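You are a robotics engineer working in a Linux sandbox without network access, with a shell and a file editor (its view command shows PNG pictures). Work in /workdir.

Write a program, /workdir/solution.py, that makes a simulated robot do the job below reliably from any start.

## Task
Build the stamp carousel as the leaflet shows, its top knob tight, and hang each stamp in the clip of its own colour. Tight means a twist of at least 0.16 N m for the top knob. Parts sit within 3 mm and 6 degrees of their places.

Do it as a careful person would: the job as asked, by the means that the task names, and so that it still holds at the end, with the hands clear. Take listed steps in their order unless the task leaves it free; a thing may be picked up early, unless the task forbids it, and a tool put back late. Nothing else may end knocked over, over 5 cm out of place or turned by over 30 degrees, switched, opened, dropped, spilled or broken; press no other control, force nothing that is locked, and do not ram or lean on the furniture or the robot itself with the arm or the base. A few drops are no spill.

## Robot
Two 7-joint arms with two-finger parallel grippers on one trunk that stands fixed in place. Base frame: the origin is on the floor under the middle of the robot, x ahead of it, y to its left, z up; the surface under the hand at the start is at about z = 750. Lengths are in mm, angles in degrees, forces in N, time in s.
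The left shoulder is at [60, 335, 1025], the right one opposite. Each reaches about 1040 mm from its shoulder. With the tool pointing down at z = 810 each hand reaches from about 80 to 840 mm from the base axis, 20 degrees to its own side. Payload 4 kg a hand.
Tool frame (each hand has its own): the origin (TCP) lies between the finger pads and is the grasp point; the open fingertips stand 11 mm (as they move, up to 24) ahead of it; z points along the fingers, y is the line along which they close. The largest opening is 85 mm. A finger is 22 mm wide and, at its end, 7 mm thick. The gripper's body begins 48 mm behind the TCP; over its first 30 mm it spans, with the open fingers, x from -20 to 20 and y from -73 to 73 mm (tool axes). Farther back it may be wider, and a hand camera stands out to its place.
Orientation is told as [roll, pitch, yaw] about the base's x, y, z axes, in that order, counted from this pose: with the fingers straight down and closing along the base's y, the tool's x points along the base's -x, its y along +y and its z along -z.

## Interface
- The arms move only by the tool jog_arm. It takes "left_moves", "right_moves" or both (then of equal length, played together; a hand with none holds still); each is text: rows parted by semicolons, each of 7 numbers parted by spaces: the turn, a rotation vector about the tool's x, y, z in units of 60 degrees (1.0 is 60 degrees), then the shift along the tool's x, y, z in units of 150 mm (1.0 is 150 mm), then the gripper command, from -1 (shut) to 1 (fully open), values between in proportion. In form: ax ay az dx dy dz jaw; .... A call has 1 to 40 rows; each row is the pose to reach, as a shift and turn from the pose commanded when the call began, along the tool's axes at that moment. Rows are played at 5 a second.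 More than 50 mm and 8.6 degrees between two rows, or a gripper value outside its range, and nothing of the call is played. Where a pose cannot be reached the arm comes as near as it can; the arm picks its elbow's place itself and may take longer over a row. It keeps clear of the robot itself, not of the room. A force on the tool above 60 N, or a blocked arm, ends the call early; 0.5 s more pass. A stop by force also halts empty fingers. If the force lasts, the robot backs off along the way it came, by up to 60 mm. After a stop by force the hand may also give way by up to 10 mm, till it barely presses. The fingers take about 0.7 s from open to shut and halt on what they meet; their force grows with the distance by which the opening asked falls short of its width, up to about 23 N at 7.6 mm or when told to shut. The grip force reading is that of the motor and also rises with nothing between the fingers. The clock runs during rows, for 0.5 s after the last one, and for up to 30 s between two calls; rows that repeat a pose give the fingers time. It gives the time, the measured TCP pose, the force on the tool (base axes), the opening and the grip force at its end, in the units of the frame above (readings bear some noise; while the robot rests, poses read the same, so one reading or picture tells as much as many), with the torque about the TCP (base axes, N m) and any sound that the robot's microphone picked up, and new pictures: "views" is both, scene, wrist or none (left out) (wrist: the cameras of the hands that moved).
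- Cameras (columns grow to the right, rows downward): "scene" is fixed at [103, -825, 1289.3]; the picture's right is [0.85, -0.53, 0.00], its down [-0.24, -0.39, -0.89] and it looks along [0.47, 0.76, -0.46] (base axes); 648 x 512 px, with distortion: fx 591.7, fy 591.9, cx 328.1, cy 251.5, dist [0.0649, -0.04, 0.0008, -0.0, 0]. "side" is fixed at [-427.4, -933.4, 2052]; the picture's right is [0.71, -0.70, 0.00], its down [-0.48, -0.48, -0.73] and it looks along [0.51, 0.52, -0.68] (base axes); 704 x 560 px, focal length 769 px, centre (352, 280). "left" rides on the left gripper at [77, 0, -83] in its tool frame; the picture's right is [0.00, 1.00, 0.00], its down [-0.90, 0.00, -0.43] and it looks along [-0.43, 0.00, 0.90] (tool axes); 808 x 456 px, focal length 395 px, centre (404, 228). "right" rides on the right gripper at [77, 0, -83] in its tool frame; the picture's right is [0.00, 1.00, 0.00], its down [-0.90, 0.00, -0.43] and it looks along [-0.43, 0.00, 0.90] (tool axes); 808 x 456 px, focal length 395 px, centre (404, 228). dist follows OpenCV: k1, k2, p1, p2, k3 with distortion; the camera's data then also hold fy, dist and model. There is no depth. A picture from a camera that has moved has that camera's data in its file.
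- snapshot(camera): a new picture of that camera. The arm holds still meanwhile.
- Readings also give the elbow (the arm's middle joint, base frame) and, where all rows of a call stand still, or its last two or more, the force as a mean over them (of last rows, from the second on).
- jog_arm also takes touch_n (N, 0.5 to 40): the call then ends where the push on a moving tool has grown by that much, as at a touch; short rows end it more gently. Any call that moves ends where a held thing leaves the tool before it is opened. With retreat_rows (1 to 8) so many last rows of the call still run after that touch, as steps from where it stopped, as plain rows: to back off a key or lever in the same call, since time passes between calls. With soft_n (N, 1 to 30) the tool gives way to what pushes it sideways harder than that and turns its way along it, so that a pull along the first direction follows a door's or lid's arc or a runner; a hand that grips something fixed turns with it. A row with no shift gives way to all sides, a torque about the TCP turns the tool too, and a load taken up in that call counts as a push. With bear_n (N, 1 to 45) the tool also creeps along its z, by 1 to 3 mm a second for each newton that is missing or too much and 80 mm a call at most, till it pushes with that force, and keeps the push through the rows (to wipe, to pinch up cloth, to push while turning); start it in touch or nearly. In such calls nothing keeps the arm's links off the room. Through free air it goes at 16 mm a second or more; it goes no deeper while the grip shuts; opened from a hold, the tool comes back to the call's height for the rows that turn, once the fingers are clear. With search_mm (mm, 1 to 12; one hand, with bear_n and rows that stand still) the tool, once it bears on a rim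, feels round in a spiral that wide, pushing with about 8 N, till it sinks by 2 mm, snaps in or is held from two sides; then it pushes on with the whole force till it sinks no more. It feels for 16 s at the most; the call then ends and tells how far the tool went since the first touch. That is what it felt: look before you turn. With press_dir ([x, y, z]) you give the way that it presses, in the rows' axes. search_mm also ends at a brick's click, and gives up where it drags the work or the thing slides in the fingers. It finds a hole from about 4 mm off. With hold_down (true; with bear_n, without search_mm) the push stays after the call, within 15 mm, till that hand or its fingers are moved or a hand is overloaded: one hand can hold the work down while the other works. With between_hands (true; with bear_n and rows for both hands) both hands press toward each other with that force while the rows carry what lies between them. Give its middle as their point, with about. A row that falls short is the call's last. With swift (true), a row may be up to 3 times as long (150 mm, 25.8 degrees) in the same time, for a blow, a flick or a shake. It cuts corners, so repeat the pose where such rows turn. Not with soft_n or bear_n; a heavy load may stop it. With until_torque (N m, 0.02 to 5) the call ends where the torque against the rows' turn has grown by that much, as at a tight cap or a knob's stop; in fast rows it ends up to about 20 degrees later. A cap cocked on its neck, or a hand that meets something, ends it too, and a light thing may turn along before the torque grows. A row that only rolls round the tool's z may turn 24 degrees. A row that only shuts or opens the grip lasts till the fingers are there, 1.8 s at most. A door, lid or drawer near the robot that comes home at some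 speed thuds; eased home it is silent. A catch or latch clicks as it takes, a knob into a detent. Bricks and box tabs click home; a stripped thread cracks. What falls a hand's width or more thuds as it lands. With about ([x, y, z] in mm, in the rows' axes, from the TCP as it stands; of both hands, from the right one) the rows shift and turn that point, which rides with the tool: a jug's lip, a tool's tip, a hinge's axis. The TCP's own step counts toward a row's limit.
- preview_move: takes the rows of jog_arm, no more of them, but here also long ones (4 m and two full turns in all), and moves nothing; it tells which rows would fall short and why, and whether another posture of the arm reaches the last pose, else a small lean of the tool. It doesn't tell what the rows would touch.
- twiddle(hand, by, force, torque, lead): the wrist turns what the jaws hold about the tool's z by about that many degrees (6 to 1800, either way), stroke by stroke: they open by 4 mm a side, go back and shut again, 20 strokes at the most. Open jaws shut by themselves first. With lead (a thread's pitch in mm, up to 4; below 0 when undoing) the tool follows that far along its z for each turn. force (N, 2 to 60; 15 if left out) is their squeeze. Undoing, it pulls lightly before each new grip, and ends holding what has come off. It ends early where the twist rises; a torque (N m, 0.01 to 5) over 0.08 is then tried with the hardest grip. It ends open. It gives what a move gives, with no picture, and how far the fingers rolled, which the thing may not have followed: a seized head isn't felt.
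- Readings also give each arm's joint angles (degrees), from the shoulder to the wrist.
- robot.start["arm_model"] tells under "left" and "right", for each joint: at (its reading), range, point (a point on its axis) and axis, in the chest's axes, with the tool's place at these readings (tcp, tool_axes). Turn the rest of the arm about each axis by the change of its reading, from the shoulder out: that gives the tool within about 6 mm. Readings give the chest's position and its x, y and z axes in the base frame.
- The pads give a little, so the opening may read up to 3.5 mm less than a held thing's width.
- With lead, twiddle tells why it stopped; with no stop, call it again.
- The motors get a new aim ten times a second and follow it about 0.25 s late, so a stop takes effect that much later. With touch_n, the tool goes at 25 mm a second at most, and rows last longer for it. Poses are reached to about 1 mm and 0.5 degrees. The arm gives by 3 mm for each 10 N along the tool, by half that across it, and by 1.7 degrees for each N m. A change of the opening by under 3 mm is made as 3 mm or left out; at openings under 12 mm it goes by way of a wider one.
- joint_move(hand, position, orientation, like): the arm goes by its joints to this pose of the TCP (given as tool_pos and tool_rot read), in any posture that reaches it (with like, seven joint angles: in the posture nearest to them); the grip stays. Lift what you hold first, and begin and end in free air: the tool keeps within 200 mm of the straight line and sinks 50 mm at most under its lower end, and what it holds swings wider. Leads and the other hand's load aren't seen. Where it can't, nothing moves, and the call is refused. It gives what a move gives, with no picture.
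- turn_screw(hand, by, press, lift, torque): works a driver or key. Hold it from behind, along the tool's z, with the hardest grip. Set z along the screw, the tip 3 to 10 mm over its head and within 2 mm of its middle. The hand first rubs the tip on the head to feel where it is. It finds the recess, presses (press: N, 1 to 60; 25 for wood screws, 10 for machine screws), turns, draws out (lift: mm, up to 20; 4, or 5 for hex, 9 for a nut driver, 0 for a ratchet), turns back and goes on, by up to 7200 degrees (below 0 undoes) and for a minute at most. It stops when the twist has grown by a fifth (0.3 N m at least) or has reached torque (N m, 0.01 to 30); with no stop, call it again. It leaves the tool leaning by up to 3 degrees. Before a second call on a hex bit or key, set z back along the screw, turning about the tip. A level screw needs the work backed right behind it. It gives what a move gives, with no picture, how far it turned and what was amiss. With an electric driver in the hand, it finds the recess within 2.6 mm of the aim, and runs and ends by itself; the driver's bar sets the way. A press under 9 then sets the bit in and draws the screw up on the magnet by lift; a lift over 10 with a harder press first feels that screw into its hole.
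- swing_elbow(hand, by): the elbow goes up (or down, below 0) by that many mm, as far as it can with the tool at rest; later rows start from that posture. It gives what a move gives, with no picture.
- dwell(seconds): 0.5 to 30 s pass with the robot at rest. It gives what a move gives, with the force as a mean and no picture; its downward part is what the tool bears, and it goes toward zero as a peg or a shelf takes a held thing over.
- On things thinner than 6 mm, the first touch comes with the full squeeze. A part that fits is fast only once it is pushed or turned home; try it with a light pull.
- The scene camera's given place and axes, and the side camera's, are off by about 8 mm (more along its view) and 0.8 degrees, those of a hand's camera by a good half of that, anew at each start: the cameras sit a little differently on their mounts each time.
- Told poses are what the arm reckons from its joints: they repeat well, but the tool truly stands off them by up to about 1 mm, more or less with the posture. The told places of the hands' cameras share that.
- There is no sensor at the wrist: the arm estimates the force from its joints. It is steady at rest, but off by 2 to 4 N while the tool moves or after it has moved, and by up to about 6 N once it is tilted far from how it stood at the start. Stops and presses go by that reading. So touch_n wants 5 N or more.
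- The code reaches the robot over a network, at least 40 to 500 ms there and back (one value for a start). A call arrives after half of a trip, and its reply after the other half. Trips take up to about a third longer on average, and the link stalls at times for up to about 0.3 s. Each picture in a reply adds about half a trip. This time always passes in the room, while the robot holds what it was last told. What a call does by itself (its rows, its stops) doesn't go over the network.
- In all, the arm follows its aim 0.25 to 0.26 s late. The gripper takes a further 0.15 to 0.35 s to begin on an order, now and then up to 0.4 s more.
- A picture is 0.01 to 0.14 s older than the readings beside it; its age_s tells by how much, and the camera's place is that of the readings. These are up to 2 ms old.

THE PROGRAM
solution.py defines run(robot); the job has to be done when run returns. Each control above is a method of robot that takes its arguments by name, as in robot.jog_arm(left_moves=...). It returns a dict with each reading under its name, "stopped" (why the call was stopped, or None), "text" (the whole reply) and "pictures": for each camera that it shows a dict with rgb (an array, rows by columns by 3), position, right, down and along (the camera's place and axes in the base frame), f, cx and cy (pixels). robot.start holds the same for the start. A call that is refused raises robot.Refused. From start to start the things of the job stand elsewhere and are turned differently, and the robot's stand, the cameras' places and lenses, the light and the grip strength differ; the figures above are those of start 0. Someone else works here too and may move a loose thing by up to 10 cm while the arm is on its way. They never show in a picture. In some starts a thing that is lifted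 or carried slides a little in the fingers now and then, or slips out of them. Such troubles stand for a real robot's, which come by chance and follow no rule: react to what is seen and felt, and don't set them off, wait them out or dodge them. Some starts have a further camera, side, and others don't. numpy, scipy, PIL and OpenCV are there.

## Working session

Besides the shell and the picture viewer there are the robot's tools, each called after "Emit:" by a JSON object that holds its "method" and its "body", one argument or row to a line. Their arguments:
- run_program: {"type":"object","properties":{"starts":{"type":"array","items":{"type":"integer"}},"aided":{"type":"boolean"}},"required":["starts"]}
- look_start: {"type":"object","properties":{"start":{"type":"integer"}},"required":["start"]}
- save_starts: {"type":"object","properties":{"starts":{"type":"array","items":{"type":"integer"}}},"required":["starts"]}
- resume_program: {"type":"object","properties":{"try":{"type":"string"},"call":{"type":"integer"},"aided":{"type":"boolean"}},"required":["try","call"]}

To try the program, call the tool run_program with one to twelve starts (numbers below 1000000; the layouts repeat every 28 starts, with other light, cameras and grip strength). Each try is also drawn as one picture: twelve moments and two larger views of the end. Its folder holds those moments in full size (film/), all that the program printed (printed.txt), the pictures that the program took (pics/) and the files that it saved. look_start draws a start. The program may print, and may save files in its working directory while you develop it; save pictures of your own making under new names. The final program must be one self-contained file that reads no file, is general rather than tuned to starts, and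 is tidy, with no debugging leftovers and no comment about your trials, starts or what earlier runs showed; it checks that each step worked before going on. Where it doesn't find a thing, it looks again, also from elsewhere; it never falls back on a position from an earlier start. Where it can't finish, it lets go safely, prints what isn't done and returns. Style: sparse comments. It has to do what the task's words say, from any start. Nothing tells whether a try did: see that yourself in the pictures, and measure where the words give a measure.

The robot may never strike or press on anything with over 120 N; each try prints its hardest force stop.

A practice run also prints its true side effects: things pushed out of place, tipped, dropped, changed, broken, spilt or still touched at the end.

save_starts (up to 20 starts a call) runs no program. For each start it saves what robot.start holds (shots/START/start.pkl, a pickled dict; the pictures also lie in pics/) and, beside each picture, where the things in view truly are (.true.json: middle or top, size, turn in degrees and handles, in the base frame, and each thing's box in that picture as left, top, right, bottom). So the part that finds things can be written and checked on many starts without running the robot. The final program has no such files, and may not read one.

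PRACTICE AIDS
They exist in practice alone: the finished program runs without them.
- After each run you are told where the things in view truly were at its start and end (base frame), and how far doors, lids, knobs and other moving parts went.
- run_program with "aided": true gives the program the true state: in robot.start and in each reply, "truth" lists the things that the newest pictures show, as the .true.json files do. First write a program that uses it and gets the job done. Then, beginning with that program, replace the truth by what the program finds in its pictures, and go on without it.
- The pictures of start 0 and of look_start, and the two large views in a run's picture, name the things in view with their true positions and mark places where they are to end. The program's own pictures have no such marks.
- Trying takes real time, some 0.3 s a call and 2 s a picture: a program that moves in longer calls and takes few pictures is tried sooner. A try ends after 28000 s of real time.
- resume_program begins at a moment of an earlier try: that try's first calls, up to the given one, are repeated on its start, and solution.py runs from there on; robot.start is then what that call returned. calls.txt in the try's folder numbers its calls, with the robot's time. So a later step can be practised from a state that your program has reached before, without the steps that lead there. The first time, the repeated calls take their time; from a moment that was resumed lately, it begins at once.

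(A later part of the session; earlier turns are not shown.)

```bash
cd /workdir && cat src/h_plan.py
```

```text
REACH = 590
SLANTED = 0, -25, 25, -45, 45, -58, 58, -34, 34
ANY_TILT = -90, 90, -65, 65, -115, 115, -125, 125, -135, 135


class Planner(Watch):
    """Chooses grips, arms and ways."""

    site = None

    def rated(self, part, grips):
        """The grips for which there is room, with their costs, the cheapest first."""
        options = []
        for cost, grip in grips:
            tool = grip.tool(part.pose)
            if (lean(-tool.R) > 62 or self.scene.hand_room(tool, grip.width, []) < 1
                    or self.scene.hand_room(tool, grip.width + 3 * (not grip.firm), [part]) < -0.7):
                continue
            for spare in (12, 6):
                grip.opening = grip.width + spare
                room = min(self.scene.hand_room(backed(tool, back), grip.opening, self.scene.besides(part)) + 1.5 * (not back)
                           for back in (0, 12, 24, 45))
                if room > 2.5 and self.scene.hand_room(tool, grip.opening, [part]) > 1:
                    sideways = abs(tool.R[2, 1]) * (across(part.pose.R[:, 2]) > 0.7)
                    options.append((cost + 30 / room + lean(-tool.R) ** 2 / 600 + 6 - spare / 2 + 8 * sideways, grip))
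                    break
        return sorted(options, key=lambda option: option[0])

    def grips(self, part, tilts):
        """Ways to take the part by its band where it lies."""
        spins = range(0, 360, 15)
        if across(part.pose.R[:, 2]) > 0.7:
            spins = heading(part.pose.R[2]) + np.array([0, 180, 14, -14, 166, -166, 28, -28, 152, -152])
        bands = part.shape.bands if lean(part.pose.R) > 135 else part.shape.bands[:1]
        return self.rated(part, [(tilt ** 2 / 600 * (abs(tilt) < 60), band_grip(part, band, spin, tilt))
                                 for band, spin, tilt in itertools.product(bands, spins, tilts)])

    def pinches(self, part):
        """Ways to get hold of the part at all; pads along or across its axis are best."""
        heights = np.linspace(7, part.shape.height - 7, round(part.shape.height / 14))
        grips = (pinch(part, *how) for how in itertools.product(heights, range(0, 360, 15), (0, 25, 45, 60)))
        return self.rated(part, [(30 * grip.pose.R[1, 2] ** 2 * (1 - grip.pose.R[1, 2] ** 2), grip) for grip in grips if grip])

    def pick_route(self, arm, part, grip):
        tool = grip.tool(part.pose)
        route = arm.route([backed(tool, 45), tool])
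        lifted = [] if part is self.foot or part.mounted or not grip.firm else [part.pose + rise * UP for rise in (20, 45, 70)]
        if route and lifted and (arm.trace(route.posture, [tool, grip.tool(lifted[-1])])[1] == math.inf
                                 or not self.clear_way(part, grip, lifted[::-1], self.loose(), 0.5)):
            return None
        return route

    def clear_way(self, part, grip, places, skip=(), need=2.5):
        """The tool poses that take the part through the places, if hand and part have room."""
        things = self.scene.besides(part)
        way = places[:1] + [pose for a, b in zip(places, places[1:]) for pose in a.path(b, 15)]
        for pose in way[::-1]:
            if (self.scene.hand_room(grip.tool(pose), grip.width + 9 * (pose is way[-1]), things) < need
                    or self.scene.part_room(part.at(pose), [thing for thing in things if thing not in skip]) < need):
                return None
        return [grip.tool(pose) for pose in places]

    def lowest_hold(self, grip, seat):
        """Where a part must be let go, since the spindle would meet the hand."""
        for rise in range(0, 70, 2):
            if self.scene.hand_room(grip.tool(seat + rise * UP), grip.width + 9, [self.foot]) > 2:
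                break
        return seat + rise * UP

    def spindle_route(self, arm, part, grip):
        stack = [other for other in self.mounted() if not is_stamp(other)] + [self.foot]
        spins = -135 * arm.side - heading(grip.pose.R[0]) + np.array([0, 30, -30, 60, -60, 90, -90, 135, -135, 180])
        if part.shape is SMALL_WHEEL:
            spins = [heading(self.as_shown(part).R[:, 0])]
        routes = []
        for spin in spins if abs(grip.tilt()) < 15 else ():
            hover = Pose(self.foot.pose.p + UP * (SPINDLE_TOP + 18), yawed(spin))
            seat = Pose(self.foot.pose.p + UP * STACK[part.name], hover.R)
            tools = self.clear_way(part, grip, [hover, self.lowest_hold(grip, seat)], stack, 1.9)
            routes += filter(None, [tools and arm.route(tools)])
            if routes and routes[-1].cost < 1:
                break
        return min(routes, key=lambda route: route.cost, default=None)

    def clip_way(self, stamp, spin=None):
        """The stamp's poses before its clip, in its mouth and in its seat; by default with the least turn."""
        seat, period = self.seat(stamp), 180 if stamp.shape is LARGE_STAMP else 90
        if spin is None:
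            spin = period * round((heading(stamp.pose.R[:, 0]) - heading(seat.R[:, 0])) / period)
        return [spun(seat + shift, spin) for shift in (10 * UP - 29 * seat.R[:, 1], 10 * UP, 0 * UP)]

    def as_shown(self, part):
        """The part's seat, with the turn that the leaflet shows."""
        if part.shape is SMALL_WHEEL:
            return Pose(self.seat(part).p, yawed(heading(self.parts["large wheel"].pose.R[:, 0]) + 45))
        return self.clip_way(part)[2] if is_stamp(part) else self.seat(part)

    def clip_route(self, arm, stamp, grip):
        routes, large = [], stamp.shape is LARGE_STAMP
        for spin in (0, 180) if large else (0, 90, 180, 270):
            way = self.clip_way(stamp, spin)
            tools = self.clear_way(stamp, grip, [way[0] + 30 * UP] + way, [self.wheel_of(stamp)])
            route = tools and arm.route(tools)
            if route:
                askew = wrap(heading(tools[0].R[:, 0]) - heading(way[0].p - way[1].p), 180)
                route.cost += abs(askew) / 6 + spin / 6 * large
                routes.append(route)
        return min(routes, key=lambda route: route.cost, default=None)

    def mount_route(self, arm, part, grip):
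        return (self.clip_route if is_stamp(part) else self.spindle_route)(arm, part, grip)

    def free_spots(self, arm, part, avoid=None):
        """Roomy level places within the arm's easy reach and off the carousel's ground, the best first."""
        places = grid(np.arange(250, 700, 15.0), np.arange(-480, 480, 15.0), [0])
        radius = np.hypot(*part.shape.cloud[:, :2].T).max() + 4
        things = [other.cloud()[::25] for other in self.scene.besides(part)] + [self.scene.cloth[::3]]
        room = np.linalg.norm(places[:, None, :2] - np.vstack(things)[:, :2], axis=-1).min(1) - radius
        reach = np.hypot(*(places - arm.chain.shoulder)[:, :2].T)
        costs = np.hypot(*(places - part.centre)[:, :2].T) / 90 + 300 / np.clip(room, 1, 70) + abs(reach - 450) / 50
        fit_for = (room > 12) & (reach > 310) & (reach < 600) & (off_line(places, self.foot.pose.p, self.site) > 135 + radius)
        if avoid is not None:
            fit_for &= off_line(places, avoid.centre, avoid.centre) > (50 if avoid is part else 155)
        spots = []
        for place in places[fit_for][np.argsort(costs[fit_for])]:
            floor = all(across(place - spot) > 40 for spot in spots) and self.scene.floor(place, radius)
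            if floor:
                spots.append(place + floor * UP)
        return spots[:8]

    def can_raise(self, part, pose):
        """Whether the part, once laid there, can easily be taken aslant to be stood up."""
        before, part.pose = part.pose, pose
        routes = (self.pick_route(arm, part, grip) for _, grip in self.grips(part, (-45, 45))[:2] for arm in self.arms)
        able = any(route and route.cost < 4 for route in routes)
        part.pose = before
        return able

    def rest_route(self, arm, part, grip, slant, spots):
        """A way to put the part down on one of the spots, with its axis at that slant; None is just as it is held."""
        tilt = 0 if slant is None else grip.tilt() - math.copysign(slant, grip.tilt())
        for rank, spot in enumerate(spots if abs(tilt) < 65 else ()):
            inward, routes = heading(arm.chain.shoulder - spot), []
            for side in inward + (tilt > 0) * 180 + np.array([0, 40, -40, 80, -80, 120, -120, 180]):
                R = hand_down(side, tilt) @ grip.pose.R
                R = shortest_turn(R[:, 2], UP) @ R if slant == 0 else R
                low = lowest(part.shape, R[None])[0] - 5 * (slant is None)
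                pose = Pose(spot - R @ part.shape.centre * (1, 1, 0) - UP * low, R)
                tools = self.clear_way(part, grip, [pose + 35 * UP, pose], need=1 if slant != 0 or is_wheel(part) else 5)
                if tools and self.scene.hand_room(backed(tools[1], 45), grip.width + 9, self.scene.besides(part)) > 5:
                    route = arm.route(tools)
                    if route and (not slant or self.can_raise(part, pose)):
                        routes.append(route)
                if routes and routes[-1].cost < 2:
                    break
            if routes:
                best = min(routes, key=lambda route: route.cost)
                best.cost += rank / 2
                return best
        return None

    def plan(self, part, grips, onward):
        """The cheapest (cost, route, grip) with which the part can be taken and then carried on, or None."""
        plans = []
        for cost, grip in grips:
            best = min((plan[0] for plan in plans), default=math.inf)
            if cost > best - 0.5 or len(plans) >= 24:
                break
            for arm in self.arms:
                pick = self.pick_route(arm, part, grip)
                total = pick and cost + pick.cost + max(0, across(part.centre - arm.chain.shoulder) - 550) / 20
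                rest = pick and total < best and onward(arm, part, grip)
                if rest:
                    plans.append((total + rest.cost, pick, grip))
        return min(plans, key=lambda plan: plan[0], default=None)

    def plan_shift(self, part, avoid=None):
        """A plan that stands the part up on a free spot or, failing that, lays it there."""
        spots = {arm: self.free_spots(arm, part, avoid) for arm in self.arms}
        poses = [part.pose]
        if part.shape is TUBE and lean(part.pose.R) > 45:
            poses.append(part.pose @ Pose(UP * SLEEVE, turn([180, 0, 0])))
        for slant, tilts in (0, (0,)), (0, SLANTED), (90, ANY_TILT), (102, ANY_TILT):
            plans = []
            for part.pose in poses:
                plan = self.plan(part, self.grips(part, tilts),
                                 lambda arm, _, grip: self.rest_route(arm, part, grip, slant, spots[arm]))
                plans += [(plan, part.pose)] if plan else []
            if plans:
                plan, part.pose = min(plans, key=lambda entry: entry[0][0])
                return plan
        return None

    def hindrances(self, part):
        """The neighbours without which the part could be taken, the worst first."""
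        near = [other for other in self.loose() if other is not part and across(other.centre - part.centre) < 170]
        everything, self.scene.parts = self.scene.parts, self.scene.besides(*near)
        plan = near and self.plan_shift(part)
        self.scene.parts = everything
        if not plan:
            return []
        _, route, grip = plan
        rooms = {other: min(self.scene.hand_room(tool, grip.opening, [other]) for tool in (route.hover, route.goal))
                 + across(other.centre - part.centre) / 10 for other in near}
        return sorted(near, key=rooms.get)[:3]

    def drag_route(self, arm, part, grip):
        """A level pull that takes the part clear of its neighbours; the hover is where it sets out."""
        others = self.scene.besides(part)
        things = np.vstack([other.cloud()[::25] for other in others] + [self.scene.cloth[::3]])
        ends = [part.centre + length * toward(angle) for length in (55, 90) for angle in range(0, 360, 20)]
        ends = [end for end in ends if self.scene.inside(end) > -15]
        rooms = [min(off_line(things, end, end).min(), 70) + min(across(end - self.foot.pose.p), 190) / 2 for end in ends]
        for k, rise in itertools.product(np.argsort(rooms)[::-1][:12], (12, 3)):
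            start = part.pose + rise * UP
            way = start.path(start + (ends[k] - part.centre), 10)
            if all(self.scene.hand_room(grip.tool(pose), grip.width, others) > 1
                   and self.scene.part_room(part.at(pose), others + self.scene.boards) > -1 for pose in [start] + way):
                tools, pick = [grip.tool(start), grip.tool(way[-1])], self.pick_route(arm, part, grip)
                if arm.trace(arm.joints if arm.held else pick.posture, tools + [backed(tools[1], 45)])[1] < math.inf:
                    return Route(arm, tools[0], None, tools[1], (165 - rooms[k]) / 8)
        return None

    def in_the_way(self, site):
        """Loose parts that would hinder the foot on its way to that site, or the work there."""
        found = []
        for part in self.loose():
            points = part.cloud()[::9]
            needed = 70 if part.name in ("first sleeve", "large wheel") else 112
            needed += 30 * (lean(part.pose.R) > 45)
            path = off_line(points, self.foot.pose.p, site).min() if across(site - self.foot.pose.p) > 1 else math.inf
            if off_line(points, site, site).min() < needed or path < 70:
                found.append(part)
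        return found

    def choose_site(self):
        """Where to build: both arms must reach all round the spindle."""
        here = self.foot.pose.p
        places = [place for place in grid(np.arange(400, 620, 15.0), np.arange(-120, 121, 15.0), [here[2]])
                  if self.scene.floor(place, 70) == TABLE]

        def cost(place):
            far = max(across(place - arm.chain.shoulder) for arm in self.arms)
            moving = 0 if place is here else 5 + across(place - here) / 100 + max(0, far - 530) / 40
            return moving + 3 * len(self.in_the_way(place)) + max(0, far - REACH)

        self.site = min([here] + places, key=cost)
```

```bash
cd /workdir && cat src/i_job.py
```

```text
class Job(Planner):
    """Handles the parts, step by step."""

    twisted = False

    def check_pick(self, arm, part):
        """Looks whether the part and its neighbours still lie as they did."""
        view = arm.look()
        gone = self.doubted([view], [other for other in self.loose() if across(other.centre - part.centre) < 120])
        if gone:
            self.forget(gone)
            raise Mishap(f"the {gone[0].name} is no longer where it was")
        return view

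    def pick(self, part, route, grip):
        arm = self.take(route.arm)
        arm.travel(route)
        if arm.aim.p[2] > route.hover.p[2] + 15:
            self.check_pick(arm, part)
        arm.opening = grip.opening
        arm.descend(route)
        arm.jaws(grip.opening)
        view, trial = self.check_pick(arm, part), part.at(part.pose)
        fit([resting(trial, 3)], [view], WIDE_FIT, self.scene.parts)
        there, tool = agreement(trial, [view], self.scene.parts) > BELIEVABLE - 0.1, grip.tool(trial.pose)
        if there and arm.slide(backed(tool, 25)) and arm.creep(tool, 10):
            arm.jaws(0)
            grip.width = grip.width if grip.firm else max(arm.width, 10)
            if abs(arm.width + 1 - grip.width) < 4:
                self.forget([part])
                arm.held, arm.grip, part.pose = part, grip, trial.pose
                return arm
            arm.jaws(grip.opening)
        arm.slide(route.hover)
        if part is not self.foot:
            self.forget([part])
        raise Mishap(f"the {part.name} could not be taken")

    def lift(self, arm):
        start = arm.aim
        if not (arm.slide(start + 12 * UP, step=6) and arm.slide(start + 70 * UP)):
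            raise Mishap(f"the {arm.held.name} could not be lifted")
        self.check_hold(arm, arm.look())

    def release(self, arm, back=45):
        part = arm.let_go()
        self.scene.parts.append(part)
        arm.jaws(arm.grip.width + 9)
        arm.slide(backed(arm.aim, back), step=20)
        return part

    def put_down(self, arm, avoid=None):
        part = arm.held
        spots = self.free_spots(arm, part, avoid) or self.free_spots(arm, part)
        route = next(filter(None, (self.rest_route(arm, part, arm.grip, slant, spots) for slant in (0, 90, 102, None))), None)
        if route is None:
            raise Trouble(f"there is no room to put the {part.name} down")
        rest = route.goal @ arm.grip.pose
        self.take(arm).go(route)
        self.check_hold(arm, arm.look())
        arm.slide(arm.grip.tool(rest + 8 * UP))
        arm.slide(arm.grip.tool(rest + -1 * UP), step=4, touch_n=6)
        self.release(arm)
        view = arm.look()
        fit([resting(part, 3)], [view], WIDE_FIT, self.scene.parts)
        if agreement(part, [view], self.scene.parts) < BELIEVABLE:
            self.forget([part])

    def shift(self, part, avoid=None):
        """Stands or lays the part on a free spot. False if it cannot be taken as things lie."""
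        plan = self.plan_shift(part, avoid)
        if plan:
            arm = self.pick(part, *plan[1:])
            self.lift(arm)
            self.put_down(arm, avoid)
        return bool(plan)

    def drag(self, part):
        """Pulls the part clear of its neighbours. False if the fingers cannot get at it."""
        plan = self.plan(part, self.pinches(part), self.drag_route)
        if plan:
            arm = self.pick(part, *plan[1:])
            route, height = self.drag_route(arm, part, arm.grip), arm.aim.p[2]
            if route:
                arm.slide(route.hover, route.goal, step=5, touch_n=10)
                arm.slide(arm.aim + (height - arm.aim.p[2]) * UP, step=4, touch_n=6)
            self.forget([self.release(arm)])
        return bool(plan)

    def make_room(self, part):
        """Moves whatever keeps the part from being mounted: things beside the carousel, itself or its neighbours."""
        blockers = [other for other in self.in_the_way(self.site) if other is not part]
        if not (any(map(self.shift, blockers)) or self.shift(part, part if lean(part.pose.R) < 5 else None)
                or any(self.shift(other, part) for other in self.hindrances(part))
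                or any(map(self.drag, sorted(blockers + [part], key=lambda other: lean(other.pose.R) < 5)))):
            self.forget([part])
            raise Mishap(f"there is no way to take the {part.name}")

    def tidy(self, wanted=None):
        """Empties the hands of all but the wanted part, and finds what was lost."""
        if self.foot not in self.scene.parts:
            self.leave_foot()
        for arm in self.arms:
            if arm.held and arm.held is not wanted:
                self.put_down(arm)
        lost = [part for part in self.missing() if part is wanted or part not in self.given_up]
        if lost and not any(arm.held for arm in self.arms):
            self.hunt()

    def move_foot(self):
        shift = (self.site - self.foot.pose.p) * (1, 1, 0)

        def onward(arm, foot, grip):
            tools = self.clear_way(foot, grip, [foot.pose + 10 * UP, foot.pose + shift + 10 * UP], need=4)
            route = self.pick_route(arm, foot, grip)
            return tools and arm.trace(route.posture, tools)[1] < math.inf and route

        plan = self.plan(self.foot, self.grips(self.foot, SLANTED[:3]), onward)
        if not plan:
            raise Mishap("there is no way to carry the foot")
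        arm = self.pick(self.foot, *plan[1:])
        start = arm.aim
        arm.slide(start + 15 * UP, step=5)
        arm.slide(start + 15 * UP + shift, step=12)
        self.leave_foot()

    def leave_foot(self):
        arm = min(self.arms, key=lambda arm: across(arm.tool.p - self.foot.pose.p) * (arm.held is not self.foot))
        if arm.held:
            arm.slide(arm.aim + -15 * UP, step=5, touch_n=18)
            arm.let_go()
        self.foot.pose = Pose([*self.foot.pose.p[:2], TABLE])
        self.scene.parts.append(self.foot)
        arm.jaws(40)
        arm.slide(arm.aim + 70 * UP, step=20)
        if not self.check_carousel([arm.look()]):
            self.find_carousel()

    def prepare(self):
        """Clears the ground round the carousel and brings the foot within reach of both arms."""
        self.choose_site()
        for _ in range(12):
            try:
                self.tidy()
                if across(self.site - self.foot.pose.p) < 12:
                    self.site = self.foot.pose.p
                if any(map(self.shift, self.in_the_way(self.site))):
                    continue
                if across(self.site - self.foot.pose.p) < 12:
                    return
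                self.move_foot()
            except Mishap as mishap:
                print(mishap)
                if self.foot in self.scene.parts and not self.missing():
                    self.find_carousel()
                    self.choose_site()

    def approach(self, arm, route):
        """Carries the part to the route's hover; measures it and the carousel from above and there."""
        arm.travel(route)
        if arm.aim.p[2] > route.hover.p[2] + 5:
            self.check_work(arm, route)
        arm.descend(route)
        self.check_work(arm, route)

    def check_work(self, arm, route=None):
        view, before, seat = arm.look(), arm.grip.pose, self.seat(arm.held)
        if not self.check_hold(arm, view):
            raise Mishap(f"the {arm.held.name} cannot be made out in the fingers")
        if not self.check_carousel([view]):
            self.find_carousel()
            raise Mishap("the carousel was not seen in its place")
        change = before.offset(arm.grip.pose)
        if route and (across(self.seat(arm.held).p - seat.p) > 8 or np.linalg.norm(change[3:]) > 8):
            raise Mishap(f"the way for the {arm.held.name} has changed")

    def lower(self, arm, pose):
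        """Lowers the held part over the spindle; its tip and the step below the thread are felt for."""
        goal = arm.grip.tool(pose)
        arm.slide(arm.grip.tool(Pose([*pose.p[:2], self.foot.pose.p[2] + SPINDLE_TOP + 3], pose.R)))
        start = arm.aim
        for _ in range(4):
            if arm.slide(goal, touch_n=6) or arm.tool.p[2] < goal.p[2] + 2.2:
                return
            arm.feel()
            goal = Pose([*arm.tool.p[:2], min(goal.p[2], arm.tool.p[2] + 1)], goal.R)
        arm.slide(Pose([*arm.tool.p[:2], start.p[2] + 15], start.R), step=15)
        raise Mishap(f"the {arm.held.name} did not go over the spindle")

    def slip_on(self, arm):
        seat = self.as_shown(arm.held)
        self.lower(arm, self.lowest_hold(arm.grip, seat))
        self.release(arm, 70).pose = seat

    def screw_on(self, arm):
        knob = arm.held
        seat = self.seat(knob)
        self.lower(arm, seat + UNSCREWED * UP)
        arm.slide(arm.aim + -2 * UP, touch_n=5)
        self.scene.parts.append(arm.let_go())
        if lean(-arm.aim.R) > 3:
            arm.jaws(arm.grip.width + 12)
        self.tighten(arm, knob)

    def tighten(self, arm, knob):
        """Turns till the twist has stopped the fingers twice in a row."""
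        self.twisted, stopped = False, False
        for _ in range(12):
            if arm.opening:
                grip = band_grip(knob, KNOB.bands[0], heading(arm.aim.R[:, 0]), 0)
                arm.slide(grip.tool(Pose(self.seat(knob).p + UP)))
            before, (rolled, stopped) = stopped, arm.twiddle(540)
            self.twisted = before and stopped and rolled < 60
            if self.twisted:
                break
        knob.pose = self.seat(knob)
        arm.slide(arm.aim + 60 * UP, step=20)

    def hang(self, arm):
        stamp = arm.held

        def way():
            return [arm.grip.tool(pose) for pose in self.clip_way(stamp)]

        before, mouth, _ = way()
        if arm.creep(before, 8) and arm.creep(mouth, 10):
            if self.check_carousel([arm.look()]) and across(way()[1].p - arm.tool.p) < 4:
                arm.slide(way()[2], step=5, touch_n=6)
                self.release(arm)
                return
        arm.slide(before, before + 45 * UP, step=12)
        raise Mishap(f"the {stamp.name} did not enter its clip")

    def confirm(self, arm, part):
        """Checks that the part sits in its place, if need be from other sides too."""
        views = [arm.look()]
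        if not (self.check_carousel(views) and self.seen_seated(part, views)):
            self.forget([part])
            if not self.seen_seated(part, self.find_carousel()):
                raise Mishap(f"the {part.name} is not in its place")

    def fetch(self, part):
        """Takes the part up for mounting; None if it first had to be looked for or moved."""
        if part in self.missing() and (part.pose is None or not self.seen_seated(part, self.find_carousel())):
            raise Mishap(f"the {part.name} was not found")
        if part.mounted:
            return None
        if part.shape is KNOB and self.straighten(self.parts["small wheel"]):
            self.straighten(self.parts["small wheel"])
        plan = self.plan(part, self.grips(part, (0,)), self.mount_route)
        if plan is None:
            self.make_room(part)
            return None
        arm = self.pick(part, *plan[1:])
        self.lift(arm)
        return arm

    def mount(self, part):
        failures = 0
        for _ in range(20):
            if part.mounted or failures > 7:
                break
            try:
                if not self.mounted() and across(self.site - self.foot.pose.p) > 25:
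                    self.prepare()
                self.site = self.foot.pose.p
                self.tidy(part if failures % 3 < 2 else None)
                arm = next((arm for arm in self.arms if arm.held is part), None) or self.fetch(part)
                route = arm and self.mount_route(arm, part, arm.grip)
                if route:
                    self.approach(arm, route)
                    (self.hang if is_stamp(part) else self.screw_on if part.shape is KNOB else self.slip_on)(arm)
                    self.confirm(arm, part)
                elif arm:
                    self.put_down(arm)
            except Mishap as mishap:
                print(mishap)
                failures += 1
        return part.mounted

    def straighten(self, part):
        """Sets a hanging stamp or the small wheel right, if it is askew. True if it was."""
        goal, hangs = self.as_shown(part), is_stamp(part)
        way = [pose + UP * (5 if hangs else 1) for pose in (part.pose, goal)] + [goal]
        skip = [self.wheel_of(part)] if hangs else self.scene.parts

        def onward(arm, _, grip):
            tools = self.clear_way(part, grip, way, skip, 1)
            return tools and arm.route(tools)

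        crooked = abs(part.pose.offset(goal)[5]) > (4.5 if hangs else 3)
        if hangs:
            neck = UP * part.shape.seat
            crooked |= lean(part.pose.R) > 5 or np.linalg.norm(goal(neck) - part.pose(neck)) > 2.7
        plan = crooked and part.mounted and self.plan(part, self.grips(part, SLANTED[:5 if hangs else 1]), onward)
        if plan:
            arm = self.pick(part, *plan[1:])
            arm.slide(*map(arm.grip.tool, way), step=5, touch_n=8)
            self.release(arm, 45 if hangs else 70)
            self.confirm(arm, part)
        return bool(plan)

    def inspect(self):
        """Looks the hanging stamps over. One that a second round of views misses too counts as lost."""
        self.tidy()
        doubted = list(filter(is_stamp, self.mounted()))
        for _ in range(2):
            if doubted:
                views = self.find_carousel()
                doubted = [part for part in doubted if not self.seen_seated(part, views)]
        self.forget(doubted)
        for stamp in filter(is_stamp, self.mounted()):
            self.straighten(stamp)

    def stack(self, *names):
        for name in names:
            if not self.mount(self.parts[name]):
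                raise Trouble(f"the {name} could not be mounted")

    def hang_all(self, colours):
        stamps = [self.parts[colour + " stamp"] for colour in colours]
        for _ in range(3):
            for stamp in sorted(stamps, key=lambda stamp: lean(stamp.pose.R) if stamp in self.loose() else 180):
                self.mount(stamp)
            try:
                self.inspect()
                if all(stamp.mounted for stamp in stamps):
                    return
            except Mishap as mishap:
                print(mishap)

    def tight(self):
        knob = self.parts["knob"]
        return self.twisted and knob.mounted and knob.pose.p[2] < self.seat(knob).p[2] + 2.7

    def fasten(self):
        """Screws the knob on, and goes back to it if it is not tight or not down."""
        knob = self.parts["knob"]
        for _ in range(3):
            self.stack("knob")
            plan = not self.tight() and self.plan(knob, self.grips(knob, (0,)), self.pick_route)
            if not plan:
                return
            _, route, grip = plan
            try:
                arm = self.take(route.arm)
                arm.go(route)
                arm.jaws(grip.opening)
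                self.tighten(arm, knob)
                self.confirm(arm, knob)
            except Mishap as mishap:
                print(mishap)

    def build(self):
        self.stack("first sleeve", "large wheel")
        self.hang_all(LARGE_COLOURS)
        self.stack("second sleeve", "small wheel")
        self.fasten()
        self.hang_all(LARGE_COLOURS + SMALL_COLOURS)

    def undone(self):
        names = [f"the {name} is not in its place" for name, part in self.parts.items() if not part.mounted]
        return names + ["the knob is not tight"] * (not self.tight())

    def finish(self):
        """Lets go of whatever is still held and takes the hands away."""
        for arm in sorted(self.arms, key=lambda arm: not arm.held):
            try:
                if arm.held is self.foot:
                    self.leave_foot()
                elif arm.held:
                    self.put_down(arm)
            except Trouble:
                if arm.held:
                    arm.slide(arm.aim + (TABLE + 20 - arm.aim.p[2]) * UP, touch_n=6)
                    self.release(arm)
            try:
                arm.park()
            except Trouble:
                arm.slide(arm.aim + 60 * UP)


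def run(robot):
    job = Job(robot)
    try:
        job.survey()
        job.prepare()
        job.build()
    except (Trouble, robot.Refused) as trouble:
        print(trouble)
    job.finish()
    print("Not done: " + "; ".join(job.undone()) if job.undone() else "The carousel is built and all stamps hang.")
```

```bash
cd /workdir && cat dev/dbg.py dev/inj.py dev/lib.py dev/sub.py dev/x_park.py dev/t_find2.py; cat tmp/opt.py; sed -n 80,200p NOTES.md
```

```text
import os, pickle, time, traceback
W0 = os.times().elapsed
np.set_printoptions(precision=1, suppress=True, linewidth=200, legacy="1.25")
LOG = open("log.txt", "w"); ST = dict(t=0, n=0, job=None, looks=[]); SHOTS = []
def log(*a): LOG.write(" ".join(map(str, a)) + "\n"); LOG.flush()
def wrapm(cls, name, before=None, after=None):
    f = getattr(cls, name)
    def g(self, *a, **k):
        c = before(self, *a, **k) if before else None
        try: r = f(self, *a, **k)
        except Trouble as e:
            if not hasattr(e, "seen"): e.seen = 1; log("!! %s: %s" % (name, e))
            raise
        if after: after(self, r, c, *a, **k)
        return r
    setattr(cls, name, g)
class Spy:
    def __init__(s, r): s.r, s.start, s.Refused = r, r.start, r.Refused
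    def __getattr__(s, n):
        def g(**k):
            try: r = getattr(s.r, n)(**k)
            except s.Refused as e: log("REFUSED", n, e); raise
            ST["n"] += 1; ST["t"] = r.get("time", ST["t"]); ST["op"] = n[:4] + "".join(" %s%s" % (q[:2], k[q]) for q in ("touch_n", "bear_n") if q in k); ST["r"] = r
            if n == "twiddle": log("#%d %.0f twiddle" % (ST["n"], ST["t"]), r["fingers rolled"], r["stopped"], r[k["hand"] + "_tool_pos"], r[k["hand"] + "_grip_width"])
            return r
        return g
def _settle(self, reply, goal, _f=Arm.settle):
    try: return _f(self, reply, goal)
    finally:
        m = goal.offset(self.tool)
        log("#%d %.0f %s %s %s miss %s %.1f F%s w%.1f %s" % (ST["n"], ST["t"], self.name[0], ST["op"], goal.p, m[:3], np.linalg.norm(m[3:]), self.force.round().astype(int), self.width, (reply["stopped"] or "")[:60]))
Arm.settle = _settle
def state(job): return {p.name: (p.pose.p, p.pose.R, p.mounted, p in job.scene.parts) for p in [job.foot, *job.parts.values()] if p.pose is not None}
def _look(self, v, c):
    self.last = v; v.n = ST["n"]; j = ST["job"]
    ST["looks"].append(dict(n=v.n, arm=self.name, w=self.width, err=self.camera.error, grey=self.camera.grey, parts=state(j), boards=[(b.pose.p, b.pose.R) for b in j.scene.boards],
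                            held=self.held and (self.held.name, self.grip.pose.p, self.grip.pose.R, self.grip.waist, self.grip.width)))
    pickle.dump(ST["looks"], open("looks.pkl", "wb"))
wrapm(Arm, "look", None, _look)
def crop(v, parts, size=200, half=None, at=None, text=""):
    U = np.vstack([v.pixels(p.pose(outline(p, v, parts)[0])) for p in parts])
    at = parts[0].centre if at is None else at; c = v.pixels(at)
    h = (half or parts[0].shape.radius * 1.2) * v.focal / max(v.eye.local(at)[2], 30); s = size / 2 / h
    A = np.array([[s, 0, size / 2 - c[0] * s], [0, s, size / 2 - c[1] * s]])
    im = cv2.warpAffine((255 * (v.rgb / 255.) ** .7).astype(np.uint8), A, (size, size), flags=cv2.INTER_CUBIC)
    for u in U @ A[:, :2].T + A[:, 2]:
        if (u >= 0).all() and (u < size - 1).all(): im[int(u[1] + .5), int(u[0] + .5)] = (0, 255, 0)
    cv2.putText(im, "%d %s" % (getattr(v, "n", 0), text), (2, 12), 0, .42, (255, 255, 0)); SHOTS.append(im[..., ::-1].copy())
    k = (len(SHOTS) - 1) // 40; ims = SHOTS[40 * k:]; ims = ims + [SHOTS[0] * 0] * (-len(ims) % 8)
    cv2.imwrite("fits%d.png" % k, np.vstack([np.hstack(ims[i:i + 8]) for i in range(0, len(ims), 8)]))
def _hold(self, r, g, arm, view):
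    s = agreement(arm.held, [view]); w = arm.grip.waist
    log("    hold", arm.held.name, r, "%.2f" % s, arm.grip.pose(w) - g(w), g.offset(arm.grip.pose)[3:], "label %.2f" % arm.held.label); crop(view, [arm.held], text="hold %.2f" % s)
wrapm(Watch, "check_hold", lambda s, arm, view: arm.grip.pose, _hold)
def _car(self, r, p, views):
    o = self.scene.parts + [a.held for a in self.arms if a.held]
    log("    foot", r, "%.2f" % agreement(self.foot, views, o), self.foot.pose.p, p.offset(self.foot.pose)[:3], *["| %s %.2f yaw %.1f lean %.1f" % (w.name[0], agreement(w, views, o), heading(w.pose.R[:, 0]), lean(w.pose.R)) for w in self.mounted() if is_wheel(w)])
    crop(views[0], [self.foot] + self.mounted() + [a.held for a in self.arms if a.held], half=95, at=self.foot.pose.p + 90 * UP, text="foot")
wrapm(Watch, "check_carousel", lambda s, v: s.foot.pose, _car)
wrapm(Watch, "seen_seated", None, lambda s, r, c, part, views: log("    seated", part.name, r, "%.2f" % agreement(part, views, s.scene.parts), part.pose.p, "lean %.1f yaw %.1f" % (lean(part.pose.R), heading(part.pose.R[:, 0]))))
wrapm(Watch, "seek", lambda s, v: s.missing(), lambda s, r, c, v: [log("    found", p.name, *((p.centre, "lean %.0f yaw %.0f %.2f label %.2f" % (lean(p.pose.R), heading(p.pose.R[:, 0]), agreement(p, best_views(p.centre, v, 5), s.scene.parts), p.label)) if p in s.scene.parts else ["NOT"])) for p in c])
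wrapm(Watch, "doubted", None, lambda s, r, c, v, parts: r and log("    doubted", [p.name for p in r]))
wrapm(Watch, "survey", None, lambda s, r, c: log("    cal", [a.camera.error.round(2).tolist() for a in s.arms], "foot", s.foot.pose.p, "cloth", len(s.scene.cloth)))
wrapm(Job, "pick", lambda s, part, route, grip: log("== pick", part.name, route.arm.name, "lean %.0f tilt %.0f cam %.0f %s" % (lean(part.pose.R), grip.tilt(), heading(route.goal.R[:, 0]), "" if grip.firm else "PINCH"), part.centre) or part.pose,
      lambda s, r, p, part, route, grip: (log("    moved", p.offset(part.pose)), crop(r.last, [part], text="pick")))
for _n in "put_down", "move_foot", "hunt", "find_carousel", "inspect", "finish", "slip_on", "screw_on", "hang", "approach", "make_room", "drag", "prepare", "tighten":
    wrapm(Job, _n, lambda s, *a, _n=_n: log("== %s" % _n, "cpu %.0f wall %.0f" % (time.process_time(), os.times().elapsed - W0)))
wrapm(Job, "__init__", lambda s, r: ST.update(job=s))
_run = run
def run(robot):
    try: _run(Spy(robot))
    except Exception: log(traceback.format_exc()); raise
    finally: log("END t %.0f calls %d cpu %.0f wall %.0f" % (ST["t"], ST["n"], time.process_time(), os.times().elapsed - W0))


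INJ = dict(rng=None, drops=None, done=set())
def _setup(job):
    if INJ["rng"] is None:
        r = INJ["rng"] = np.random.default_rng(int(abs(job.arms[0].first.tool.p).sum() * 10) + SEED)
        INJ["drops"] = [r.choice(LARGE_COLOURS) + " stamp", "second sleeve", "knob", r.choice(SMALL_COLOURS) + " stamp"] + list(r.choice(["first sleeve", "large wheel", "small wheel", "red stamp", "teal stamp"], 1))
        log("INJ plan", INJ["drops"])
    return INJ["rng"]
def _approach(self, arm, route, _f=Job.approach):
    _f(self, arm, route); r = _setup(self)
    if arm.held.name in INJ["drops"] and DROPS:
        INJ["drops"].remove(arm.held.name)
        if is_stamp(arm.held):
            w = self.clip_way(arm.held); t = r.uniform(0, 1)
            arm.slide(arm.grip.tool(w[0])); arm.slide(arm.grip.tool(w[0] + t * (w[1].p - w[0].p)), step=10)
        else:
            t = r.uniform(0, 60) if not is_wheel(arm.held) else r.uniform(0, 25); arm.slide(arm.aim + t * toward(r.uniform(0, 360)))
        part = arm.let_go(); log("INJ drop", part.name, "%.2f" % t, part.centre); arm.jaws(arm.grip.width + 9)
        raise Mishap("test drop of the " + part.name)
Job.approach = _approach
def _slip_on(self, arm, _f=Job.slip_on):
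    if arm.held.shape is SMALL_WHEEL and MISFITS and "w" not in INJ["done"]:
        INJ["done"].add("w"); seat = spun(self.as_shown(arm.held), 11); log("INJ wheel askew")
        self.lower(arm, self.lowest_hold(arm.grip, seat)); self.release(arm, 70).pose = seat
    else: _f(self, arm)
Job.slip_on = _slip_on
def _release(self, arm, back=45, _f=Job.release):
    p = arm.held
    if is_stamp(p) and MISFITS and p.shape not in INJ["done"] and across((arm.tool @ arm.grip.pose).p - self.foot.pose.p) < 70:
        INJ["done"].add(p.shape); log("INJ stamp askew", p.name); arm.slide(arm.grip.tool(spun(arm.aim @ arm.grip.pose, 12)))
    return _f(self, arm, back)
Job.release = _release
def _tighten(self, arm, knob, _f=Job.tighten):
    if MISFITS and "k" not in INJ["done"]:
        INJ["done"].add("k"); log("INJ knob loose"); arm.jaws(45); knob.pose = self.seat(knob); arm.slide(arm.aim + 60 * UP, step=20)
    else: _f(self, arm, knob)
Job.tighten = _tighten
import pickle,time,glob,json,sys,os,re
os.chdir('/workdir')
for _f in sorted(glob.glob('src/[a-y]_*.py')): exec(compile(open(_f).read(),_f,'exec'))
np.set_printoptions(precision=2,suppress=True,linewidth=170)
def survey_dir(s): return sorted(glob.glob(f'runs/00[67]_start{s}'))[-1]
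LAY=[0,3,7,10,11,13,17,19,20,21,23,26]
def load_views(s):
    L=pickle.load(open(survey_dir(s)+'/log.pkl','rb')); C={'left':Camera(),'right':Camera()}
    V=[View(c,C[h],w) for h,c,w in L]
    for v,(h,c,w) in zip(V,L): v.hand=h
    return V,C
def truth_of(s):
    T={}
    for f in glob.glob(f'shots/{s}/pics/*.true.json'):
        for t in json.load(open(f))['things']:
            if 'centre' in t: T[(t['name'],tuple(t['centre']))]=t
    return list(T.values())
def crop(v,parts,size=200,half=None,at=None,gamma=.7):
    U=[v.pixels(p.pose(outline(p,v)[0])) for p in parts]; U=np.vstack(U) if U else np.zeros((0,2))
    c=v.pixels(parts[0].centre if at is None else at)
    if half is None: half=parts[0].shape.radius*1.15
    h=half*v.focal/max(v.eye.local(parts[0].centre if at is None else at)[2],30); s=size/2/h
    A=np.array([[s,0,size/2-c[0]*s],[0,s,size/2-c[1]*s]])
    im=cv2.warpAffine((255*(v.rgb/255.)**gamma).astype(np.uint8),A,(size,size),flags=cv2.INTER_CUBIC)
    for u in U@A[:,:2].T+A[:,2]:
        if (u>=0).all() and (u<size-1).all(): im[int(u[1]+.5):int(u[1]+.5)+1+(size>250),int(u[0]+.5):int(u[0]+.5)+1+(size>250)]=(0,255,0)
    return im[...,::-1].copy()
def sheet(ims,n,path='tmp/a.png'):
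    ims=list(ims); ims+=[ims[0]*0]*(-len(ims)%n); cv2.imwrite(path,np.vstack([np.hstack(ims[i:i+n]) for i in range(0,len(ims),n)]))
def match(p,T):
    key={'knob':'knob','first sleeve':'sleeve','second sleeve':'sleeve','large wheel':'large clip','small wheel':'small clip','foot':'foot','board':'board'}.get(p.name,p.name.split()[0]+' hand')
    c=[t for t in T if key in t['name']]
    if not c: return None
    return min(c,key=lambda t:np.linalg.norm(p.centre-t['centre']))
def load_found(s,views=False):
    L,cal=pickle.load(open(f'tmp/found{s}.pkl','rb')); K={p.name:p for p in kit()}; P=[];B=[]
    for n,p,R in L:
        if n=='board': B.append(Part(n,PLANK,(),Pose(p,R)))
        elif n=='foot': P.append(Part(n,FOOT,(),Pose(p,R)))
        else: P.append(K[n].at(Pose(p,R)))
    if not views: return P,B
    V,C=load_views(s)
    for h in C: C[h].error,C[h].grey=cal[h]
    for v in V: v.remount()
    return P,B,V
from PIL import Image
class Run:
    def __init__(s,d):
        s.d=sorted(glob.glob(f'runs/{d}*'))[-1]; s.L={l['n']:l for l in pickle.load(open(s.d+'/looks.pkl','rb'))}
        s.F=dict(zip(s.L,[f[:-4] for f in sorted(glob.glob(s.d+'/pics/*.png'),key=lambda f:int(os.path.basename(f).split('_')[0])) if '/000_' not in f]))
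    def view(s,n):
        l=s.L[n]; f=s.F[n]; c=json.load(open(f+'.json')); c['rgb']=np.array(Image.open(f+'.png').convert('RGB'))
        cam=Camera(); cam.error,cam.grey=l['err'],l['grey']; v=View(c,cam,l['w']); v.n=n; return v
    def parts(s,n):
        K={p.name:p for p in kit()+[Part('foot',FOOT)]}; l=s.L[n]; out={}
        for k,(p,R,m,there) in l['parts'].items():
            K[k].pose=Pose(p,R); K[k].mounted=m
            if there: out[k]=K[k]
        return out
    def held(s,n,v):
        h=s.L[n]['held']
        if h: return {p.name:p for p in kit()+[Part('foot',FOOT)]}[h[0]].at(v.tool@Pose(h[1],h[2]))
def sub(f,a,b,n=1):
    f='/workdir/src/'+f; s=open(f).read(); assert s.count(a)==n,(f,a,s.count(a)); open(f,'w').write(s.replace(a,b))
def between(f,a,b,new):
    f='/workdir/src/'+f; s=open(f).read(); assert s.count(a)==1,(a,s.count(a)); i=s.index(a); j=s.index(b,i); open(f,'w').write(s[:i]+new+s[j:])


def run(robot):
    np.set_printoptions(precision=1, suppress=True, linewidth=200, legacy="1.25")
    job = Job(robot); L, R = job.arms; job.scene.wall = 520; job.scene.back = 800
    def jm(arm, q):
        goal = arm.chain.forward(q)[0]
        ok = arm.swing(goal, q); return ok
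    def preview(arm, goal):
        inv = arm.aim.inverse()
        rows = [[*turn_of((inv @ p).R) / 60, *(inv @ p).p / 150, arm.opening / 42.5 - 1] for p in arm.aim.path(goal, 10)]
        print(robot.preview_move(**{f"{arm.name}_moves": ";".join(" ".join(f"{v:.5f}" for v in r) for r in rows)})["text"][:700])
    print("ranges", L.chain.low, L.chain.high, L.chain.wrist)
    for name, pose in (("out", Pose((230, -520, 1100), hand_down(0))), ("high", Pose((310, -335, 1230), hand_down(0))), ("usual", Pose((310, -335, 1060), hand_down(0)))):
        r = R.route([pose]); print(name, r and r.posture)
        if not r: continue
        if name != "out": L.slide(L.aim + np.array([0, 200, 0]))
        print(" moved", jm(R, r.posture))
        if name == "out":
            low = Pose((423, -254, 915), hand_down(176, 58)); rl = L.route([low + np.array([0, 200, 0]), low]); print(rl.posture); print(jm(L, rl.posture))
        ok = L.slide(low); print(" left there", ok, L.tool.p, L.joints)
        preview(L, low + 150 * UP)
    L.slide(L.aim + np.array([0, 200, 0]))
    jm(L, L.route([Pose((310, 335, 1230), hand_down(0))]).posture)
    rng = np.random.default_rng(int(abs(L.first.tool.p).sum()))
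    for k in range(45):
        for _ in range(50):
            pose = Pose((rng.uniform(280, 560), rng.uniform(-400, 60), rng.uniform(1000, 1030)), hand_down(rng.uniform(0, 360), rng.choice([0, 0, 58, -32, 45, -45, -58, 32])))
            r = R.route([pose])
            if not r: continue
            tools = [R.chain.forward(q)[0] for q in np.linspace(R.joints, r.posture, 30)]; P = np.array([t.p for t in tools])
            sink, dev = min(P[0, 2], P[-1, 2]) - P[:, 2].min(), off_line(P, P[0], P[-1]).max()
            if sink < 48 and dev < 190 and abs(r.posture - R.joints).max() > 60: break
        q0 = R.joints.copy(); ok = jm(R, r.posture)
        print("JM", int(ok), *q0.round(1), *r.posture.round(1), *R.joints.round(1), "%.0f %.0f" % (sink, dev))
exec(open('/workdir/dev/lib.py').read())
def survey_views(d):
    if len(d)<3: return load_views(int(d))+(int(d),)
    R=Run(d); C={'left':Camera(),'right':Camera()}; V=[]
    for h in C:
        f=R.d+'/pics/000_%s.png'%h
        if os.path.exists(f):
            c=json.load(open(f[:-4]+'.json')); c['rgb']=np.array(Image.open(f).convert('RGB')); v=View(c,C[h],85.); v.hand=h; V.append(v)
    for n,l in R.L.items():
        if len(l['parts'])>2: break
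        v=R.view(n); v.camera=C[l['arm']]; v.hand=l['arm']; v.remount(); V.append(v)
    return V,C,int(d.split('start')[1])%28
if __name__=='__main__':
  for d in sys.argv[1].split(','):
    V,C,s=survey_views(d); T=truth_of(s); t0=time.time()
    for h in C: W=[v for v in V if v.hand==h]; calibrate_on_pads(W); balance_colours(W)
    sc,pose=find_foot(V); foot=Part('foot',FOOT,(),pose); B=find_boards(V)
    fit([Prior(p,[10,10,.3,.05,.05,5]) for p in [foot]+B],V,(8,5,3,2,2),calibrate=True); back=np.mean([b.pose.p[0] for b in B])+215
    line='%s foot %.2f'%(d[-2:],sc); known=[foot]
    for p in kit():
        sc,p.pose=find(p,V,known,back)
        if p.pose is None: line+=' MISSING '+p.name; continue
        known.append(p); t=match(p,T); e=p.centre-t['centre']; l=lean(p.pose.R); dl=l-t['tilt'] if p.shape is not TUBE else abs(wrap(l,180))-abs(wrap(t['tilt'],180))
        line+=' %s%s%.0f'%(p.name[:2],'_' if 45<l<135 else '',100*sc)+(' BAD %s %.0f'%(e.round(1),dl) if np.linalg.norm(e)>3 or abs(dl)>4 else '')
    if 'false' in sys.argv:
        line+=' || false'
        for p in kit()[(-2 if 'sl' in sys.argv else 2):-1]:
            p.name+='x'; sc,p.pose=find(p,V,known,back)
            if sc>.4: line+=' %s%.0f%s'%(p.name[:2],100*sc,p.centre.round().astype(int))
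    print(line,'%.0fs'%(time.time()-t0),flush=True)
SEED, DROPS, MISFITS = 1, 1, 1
```

```bash
cd /workdir && grep -n "could not rise" runs/023_start12/log.txt | head -3; n=$(grep -n "could not rise" runs/023_start12/log.txt | head -1 | cut -d: -f1); sed -n "$((n-45)),$((n+8))p" runs/023_start12/log.txt | cut -c1-200; tail -5 runs/024_start12/printed.txt; ls runs/023_start12
```

```text
481:!! put_down: the left hand could not rise
484:!! put_down: the left hand could not rise
487:!! put_down: the left hand could not rise
== pick second sleeve right lean 90 tilt 58 cam -111  [ 531.6 -124.7  758.1]
#367 719 r join [ 515.6 -166.8  910. ] miss [ 0.1 -0.4  0.3] 0.1 F[-1  0 -1] w85.1 
#369 721 r jog_ [ 515.6 -166.8  815.9] miss [-0.2 -0.3  0.1] 0.3 F[-1 -1  1] w30.4 
#370 722 r jog_ [ 515.6 -166.8  815.9] miss [-0.  -0.3  0.3] 0.3 F[-1 -1  1] w30.4 
#372 723 r jog_ [ 519.5 -156.5  798.8] miss [-0.5  0.1 -0.2] 0.2 F[ 0 -1 -1] w30.4 
#373 725 r jog_ to10 [ 524.2 -144.1  777.6] miss [-0.2 -0.2 -0.3] 0.2 F[ 0 -2  0] w30.4 
#374 726 r jog_ [ 524.2 -144.1  777.6] miss [-0.1  0.  -0.1] 0.2 F[ 0 -2  0] w16.3 
    moved [ 0.2  0.4 -0.1  0.   0.1 -0.2]
#375 727 r jog_ [ 524.2 -144.1  789.6] miss [-0.2 -0.1 -0. ] 0.2 F[-1  0 -3] w16.3 
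#376 728 r jog_ [ 524.2 -144.1  847.6] miss [-0.5 -0.1 -0. ] 0.3 F[ 0 -1 -1] w16.3 
    hold second sleeve True 0.82 [-0.1 -0.  -0.2] [-3.7 -0.2  2.3] label 0.00
== put_down cpu 65 wall 958
#378 730 r jog_ [ 524.2 -144.1  913.3] miss [ 0.  -0.5  0. ] 0.2 F[ 0 -1 -1] w16.3 
REFUSED joint_move it found no way there; nothing moved
#379 731 r jog_ [ 524.2 -144.1  983.3] miss [-0.3 -0.4  0.6] 0.2 F[-1  0 -1] w16.3 
REFUSED joint_move it found no way there; nothing moved
#380 732 r jog_ [ 524.2 -144.1  913.3] miss [-0.1 -0.2  0.2] 0.2 F[-1 -1 -1] w16.3 
REFUSED joint_move it found no way there; nothing moved
#381 733 r jog_ [ 524.2 -144.1  983.3] miss [-0.2  0.3  0.3] 0.2 F[ 0 -1 -2] w16.3 
REFUSED joint_move it found no way there; nothing moved
#383 740 r jog_ [ 429.7 -249.7 1049.1] miss [0.1 0.  0. ] 0.0 F[ 0 -1  0] w26.9 
#383 740 r jog_ [ 429.4 -251.4 1050. ] miss [ 0.4  1.7 -0.9] 1.0 F[ 0 -1  0] w26.9 stopped (right hand): the held thing left the tool; the comm
!! put_down: the second sleeve slipped out of the fingers
== hunt cpu 66 wall 978
#384 749 r join [ 403.9 -251.3  982. ] miss [ 0.1  0.3 -0. ] 0.2 F[ 1 -1  0] w26.9 
#385 750 r jog_ [ 403.9 -251.3  982. ] miss [ 0.1  0.4 -0. ] 0.2 F[ 1 -1  0] w84.8 
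#387 755 r join [ 417.1 -232.3  982. ] miss [-0.5  0.2 -0.3] 0.4 F[-1 -2 -1] w84.8 
#389 761 r join [ 439.8 -251.1  982. ] miss [ 0.2  0.2 -0.2] 0.3 F[ 1 -2  0] w84.8 
    foot True 0.69 [521.9 -32.6 750. ] [ 0.5  0.5 -0.7] | l 0.76 yaw -116.3 lean 0.1
    found second sleeve [ 444.2 -253.   766.9] lean 90 yaw 10 0.70 label 0.00
== make_room cpu 68 wall 1000
== pick second sleeve left lean 90 tilt 58 cam 176  [ 444.2 -253.   766.9]
#391 765 r join [ 309.4 -335.2 1060. ] miss [-0.3 -0.2 -0.3] 0.2 F[2 0 0] w84.8 
#392 770 l join [ 399.3 -249.5  867. ] miss [ 0.2 -0.1 -0.7] 0.2 F[1 2 1] w33.6 
#394 772 l jog_ [ 399.3 -249.5  824.7] miss [-0.   0.2  0.1] 0.2 F[0 2 0] w29.6 
#395 773 l jog_ [ 399.3 -249.5  824.7] miss [-0.   0.1  0.2] 0.2 F[0 2 0] w29.6 
#397 774 l jog_ [ 409.8 -252.9  807.4] miss [-0.3  0.  -0.1] 0.2 F[-1  2  0] w29.6 
#398 776 l jog_ to10 [ 423.  -254.1  786.2] miss [ 0.3  0.1 -0.1] 0.2 F[0 1 0] w29.6 
#399 777 l jog_ [ 423.  -254.1  786.2] miss [ 0.1  0.1 -0.1] 0.2 F[0 1 0] w16.8 
    moved [-0.2 -3.3 -0.5 -0.1  0.2 -0.5]
#400 781 l jog_ [ 423.  -254.1  798.2] miss [-0.3  0.1  0.2] 0.3 F[ 0  1 -1] w16.8 
#401 784 l jog_ [ 423.  -254.1  856.2] miss [-0.2  0.3 -6.4] 0.0 F[0 0 0] w16.8 
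!! make_room: the second sleeve could not be lifted
== put_down cpu 68 wall 1036
#402 785 l jog_ [ 422.7 -253.8  983.7] miss [   0.1    0.  -133.5] 0.1 F[0 0 0] w16.8 
!! put_down: the left hand could not rise
== put_down cpu 69 wall 1038
#403 786 l jog_ [ 422.8 -253.8  983.7] miss [   0.     0.  -133.5] 0.1 F[0 0 0] w16.8 
!! put_down: the left hand could not rise
== put_down cpu 69 wall 1040
#404 787 l jog_ [ 422.8 -253.8  983.7] miss [   0.     0.  -133.5] 0.0 F[0 0 0] w16.8 
!! put_down: the left hand could not rise
== put_down cpu 70 wall 1043
#405 789 l jog_ [ 422.8 -253.8  983.7] miss [   0.     0.  -133.5] 0.0 F[0 0 0] w16.8 
  File "solution.py", line 2209, in run
    low = Pose((423, -254, 915), hand_down(176, 58)); rl = L.route([low + np.array([0, 200, 0]), low]); print(rl.posture); print(jm(L, rl.posture))
                                                                                                              ^^^^^^^^^^
AttributeError: 'NoneType' object has no attribute 'posture'
calls.txt
film
film.png
fits0.png
fits1.png
fits2.png
log.txt
looks.pkl
pics
printed.txt
solution.py
```

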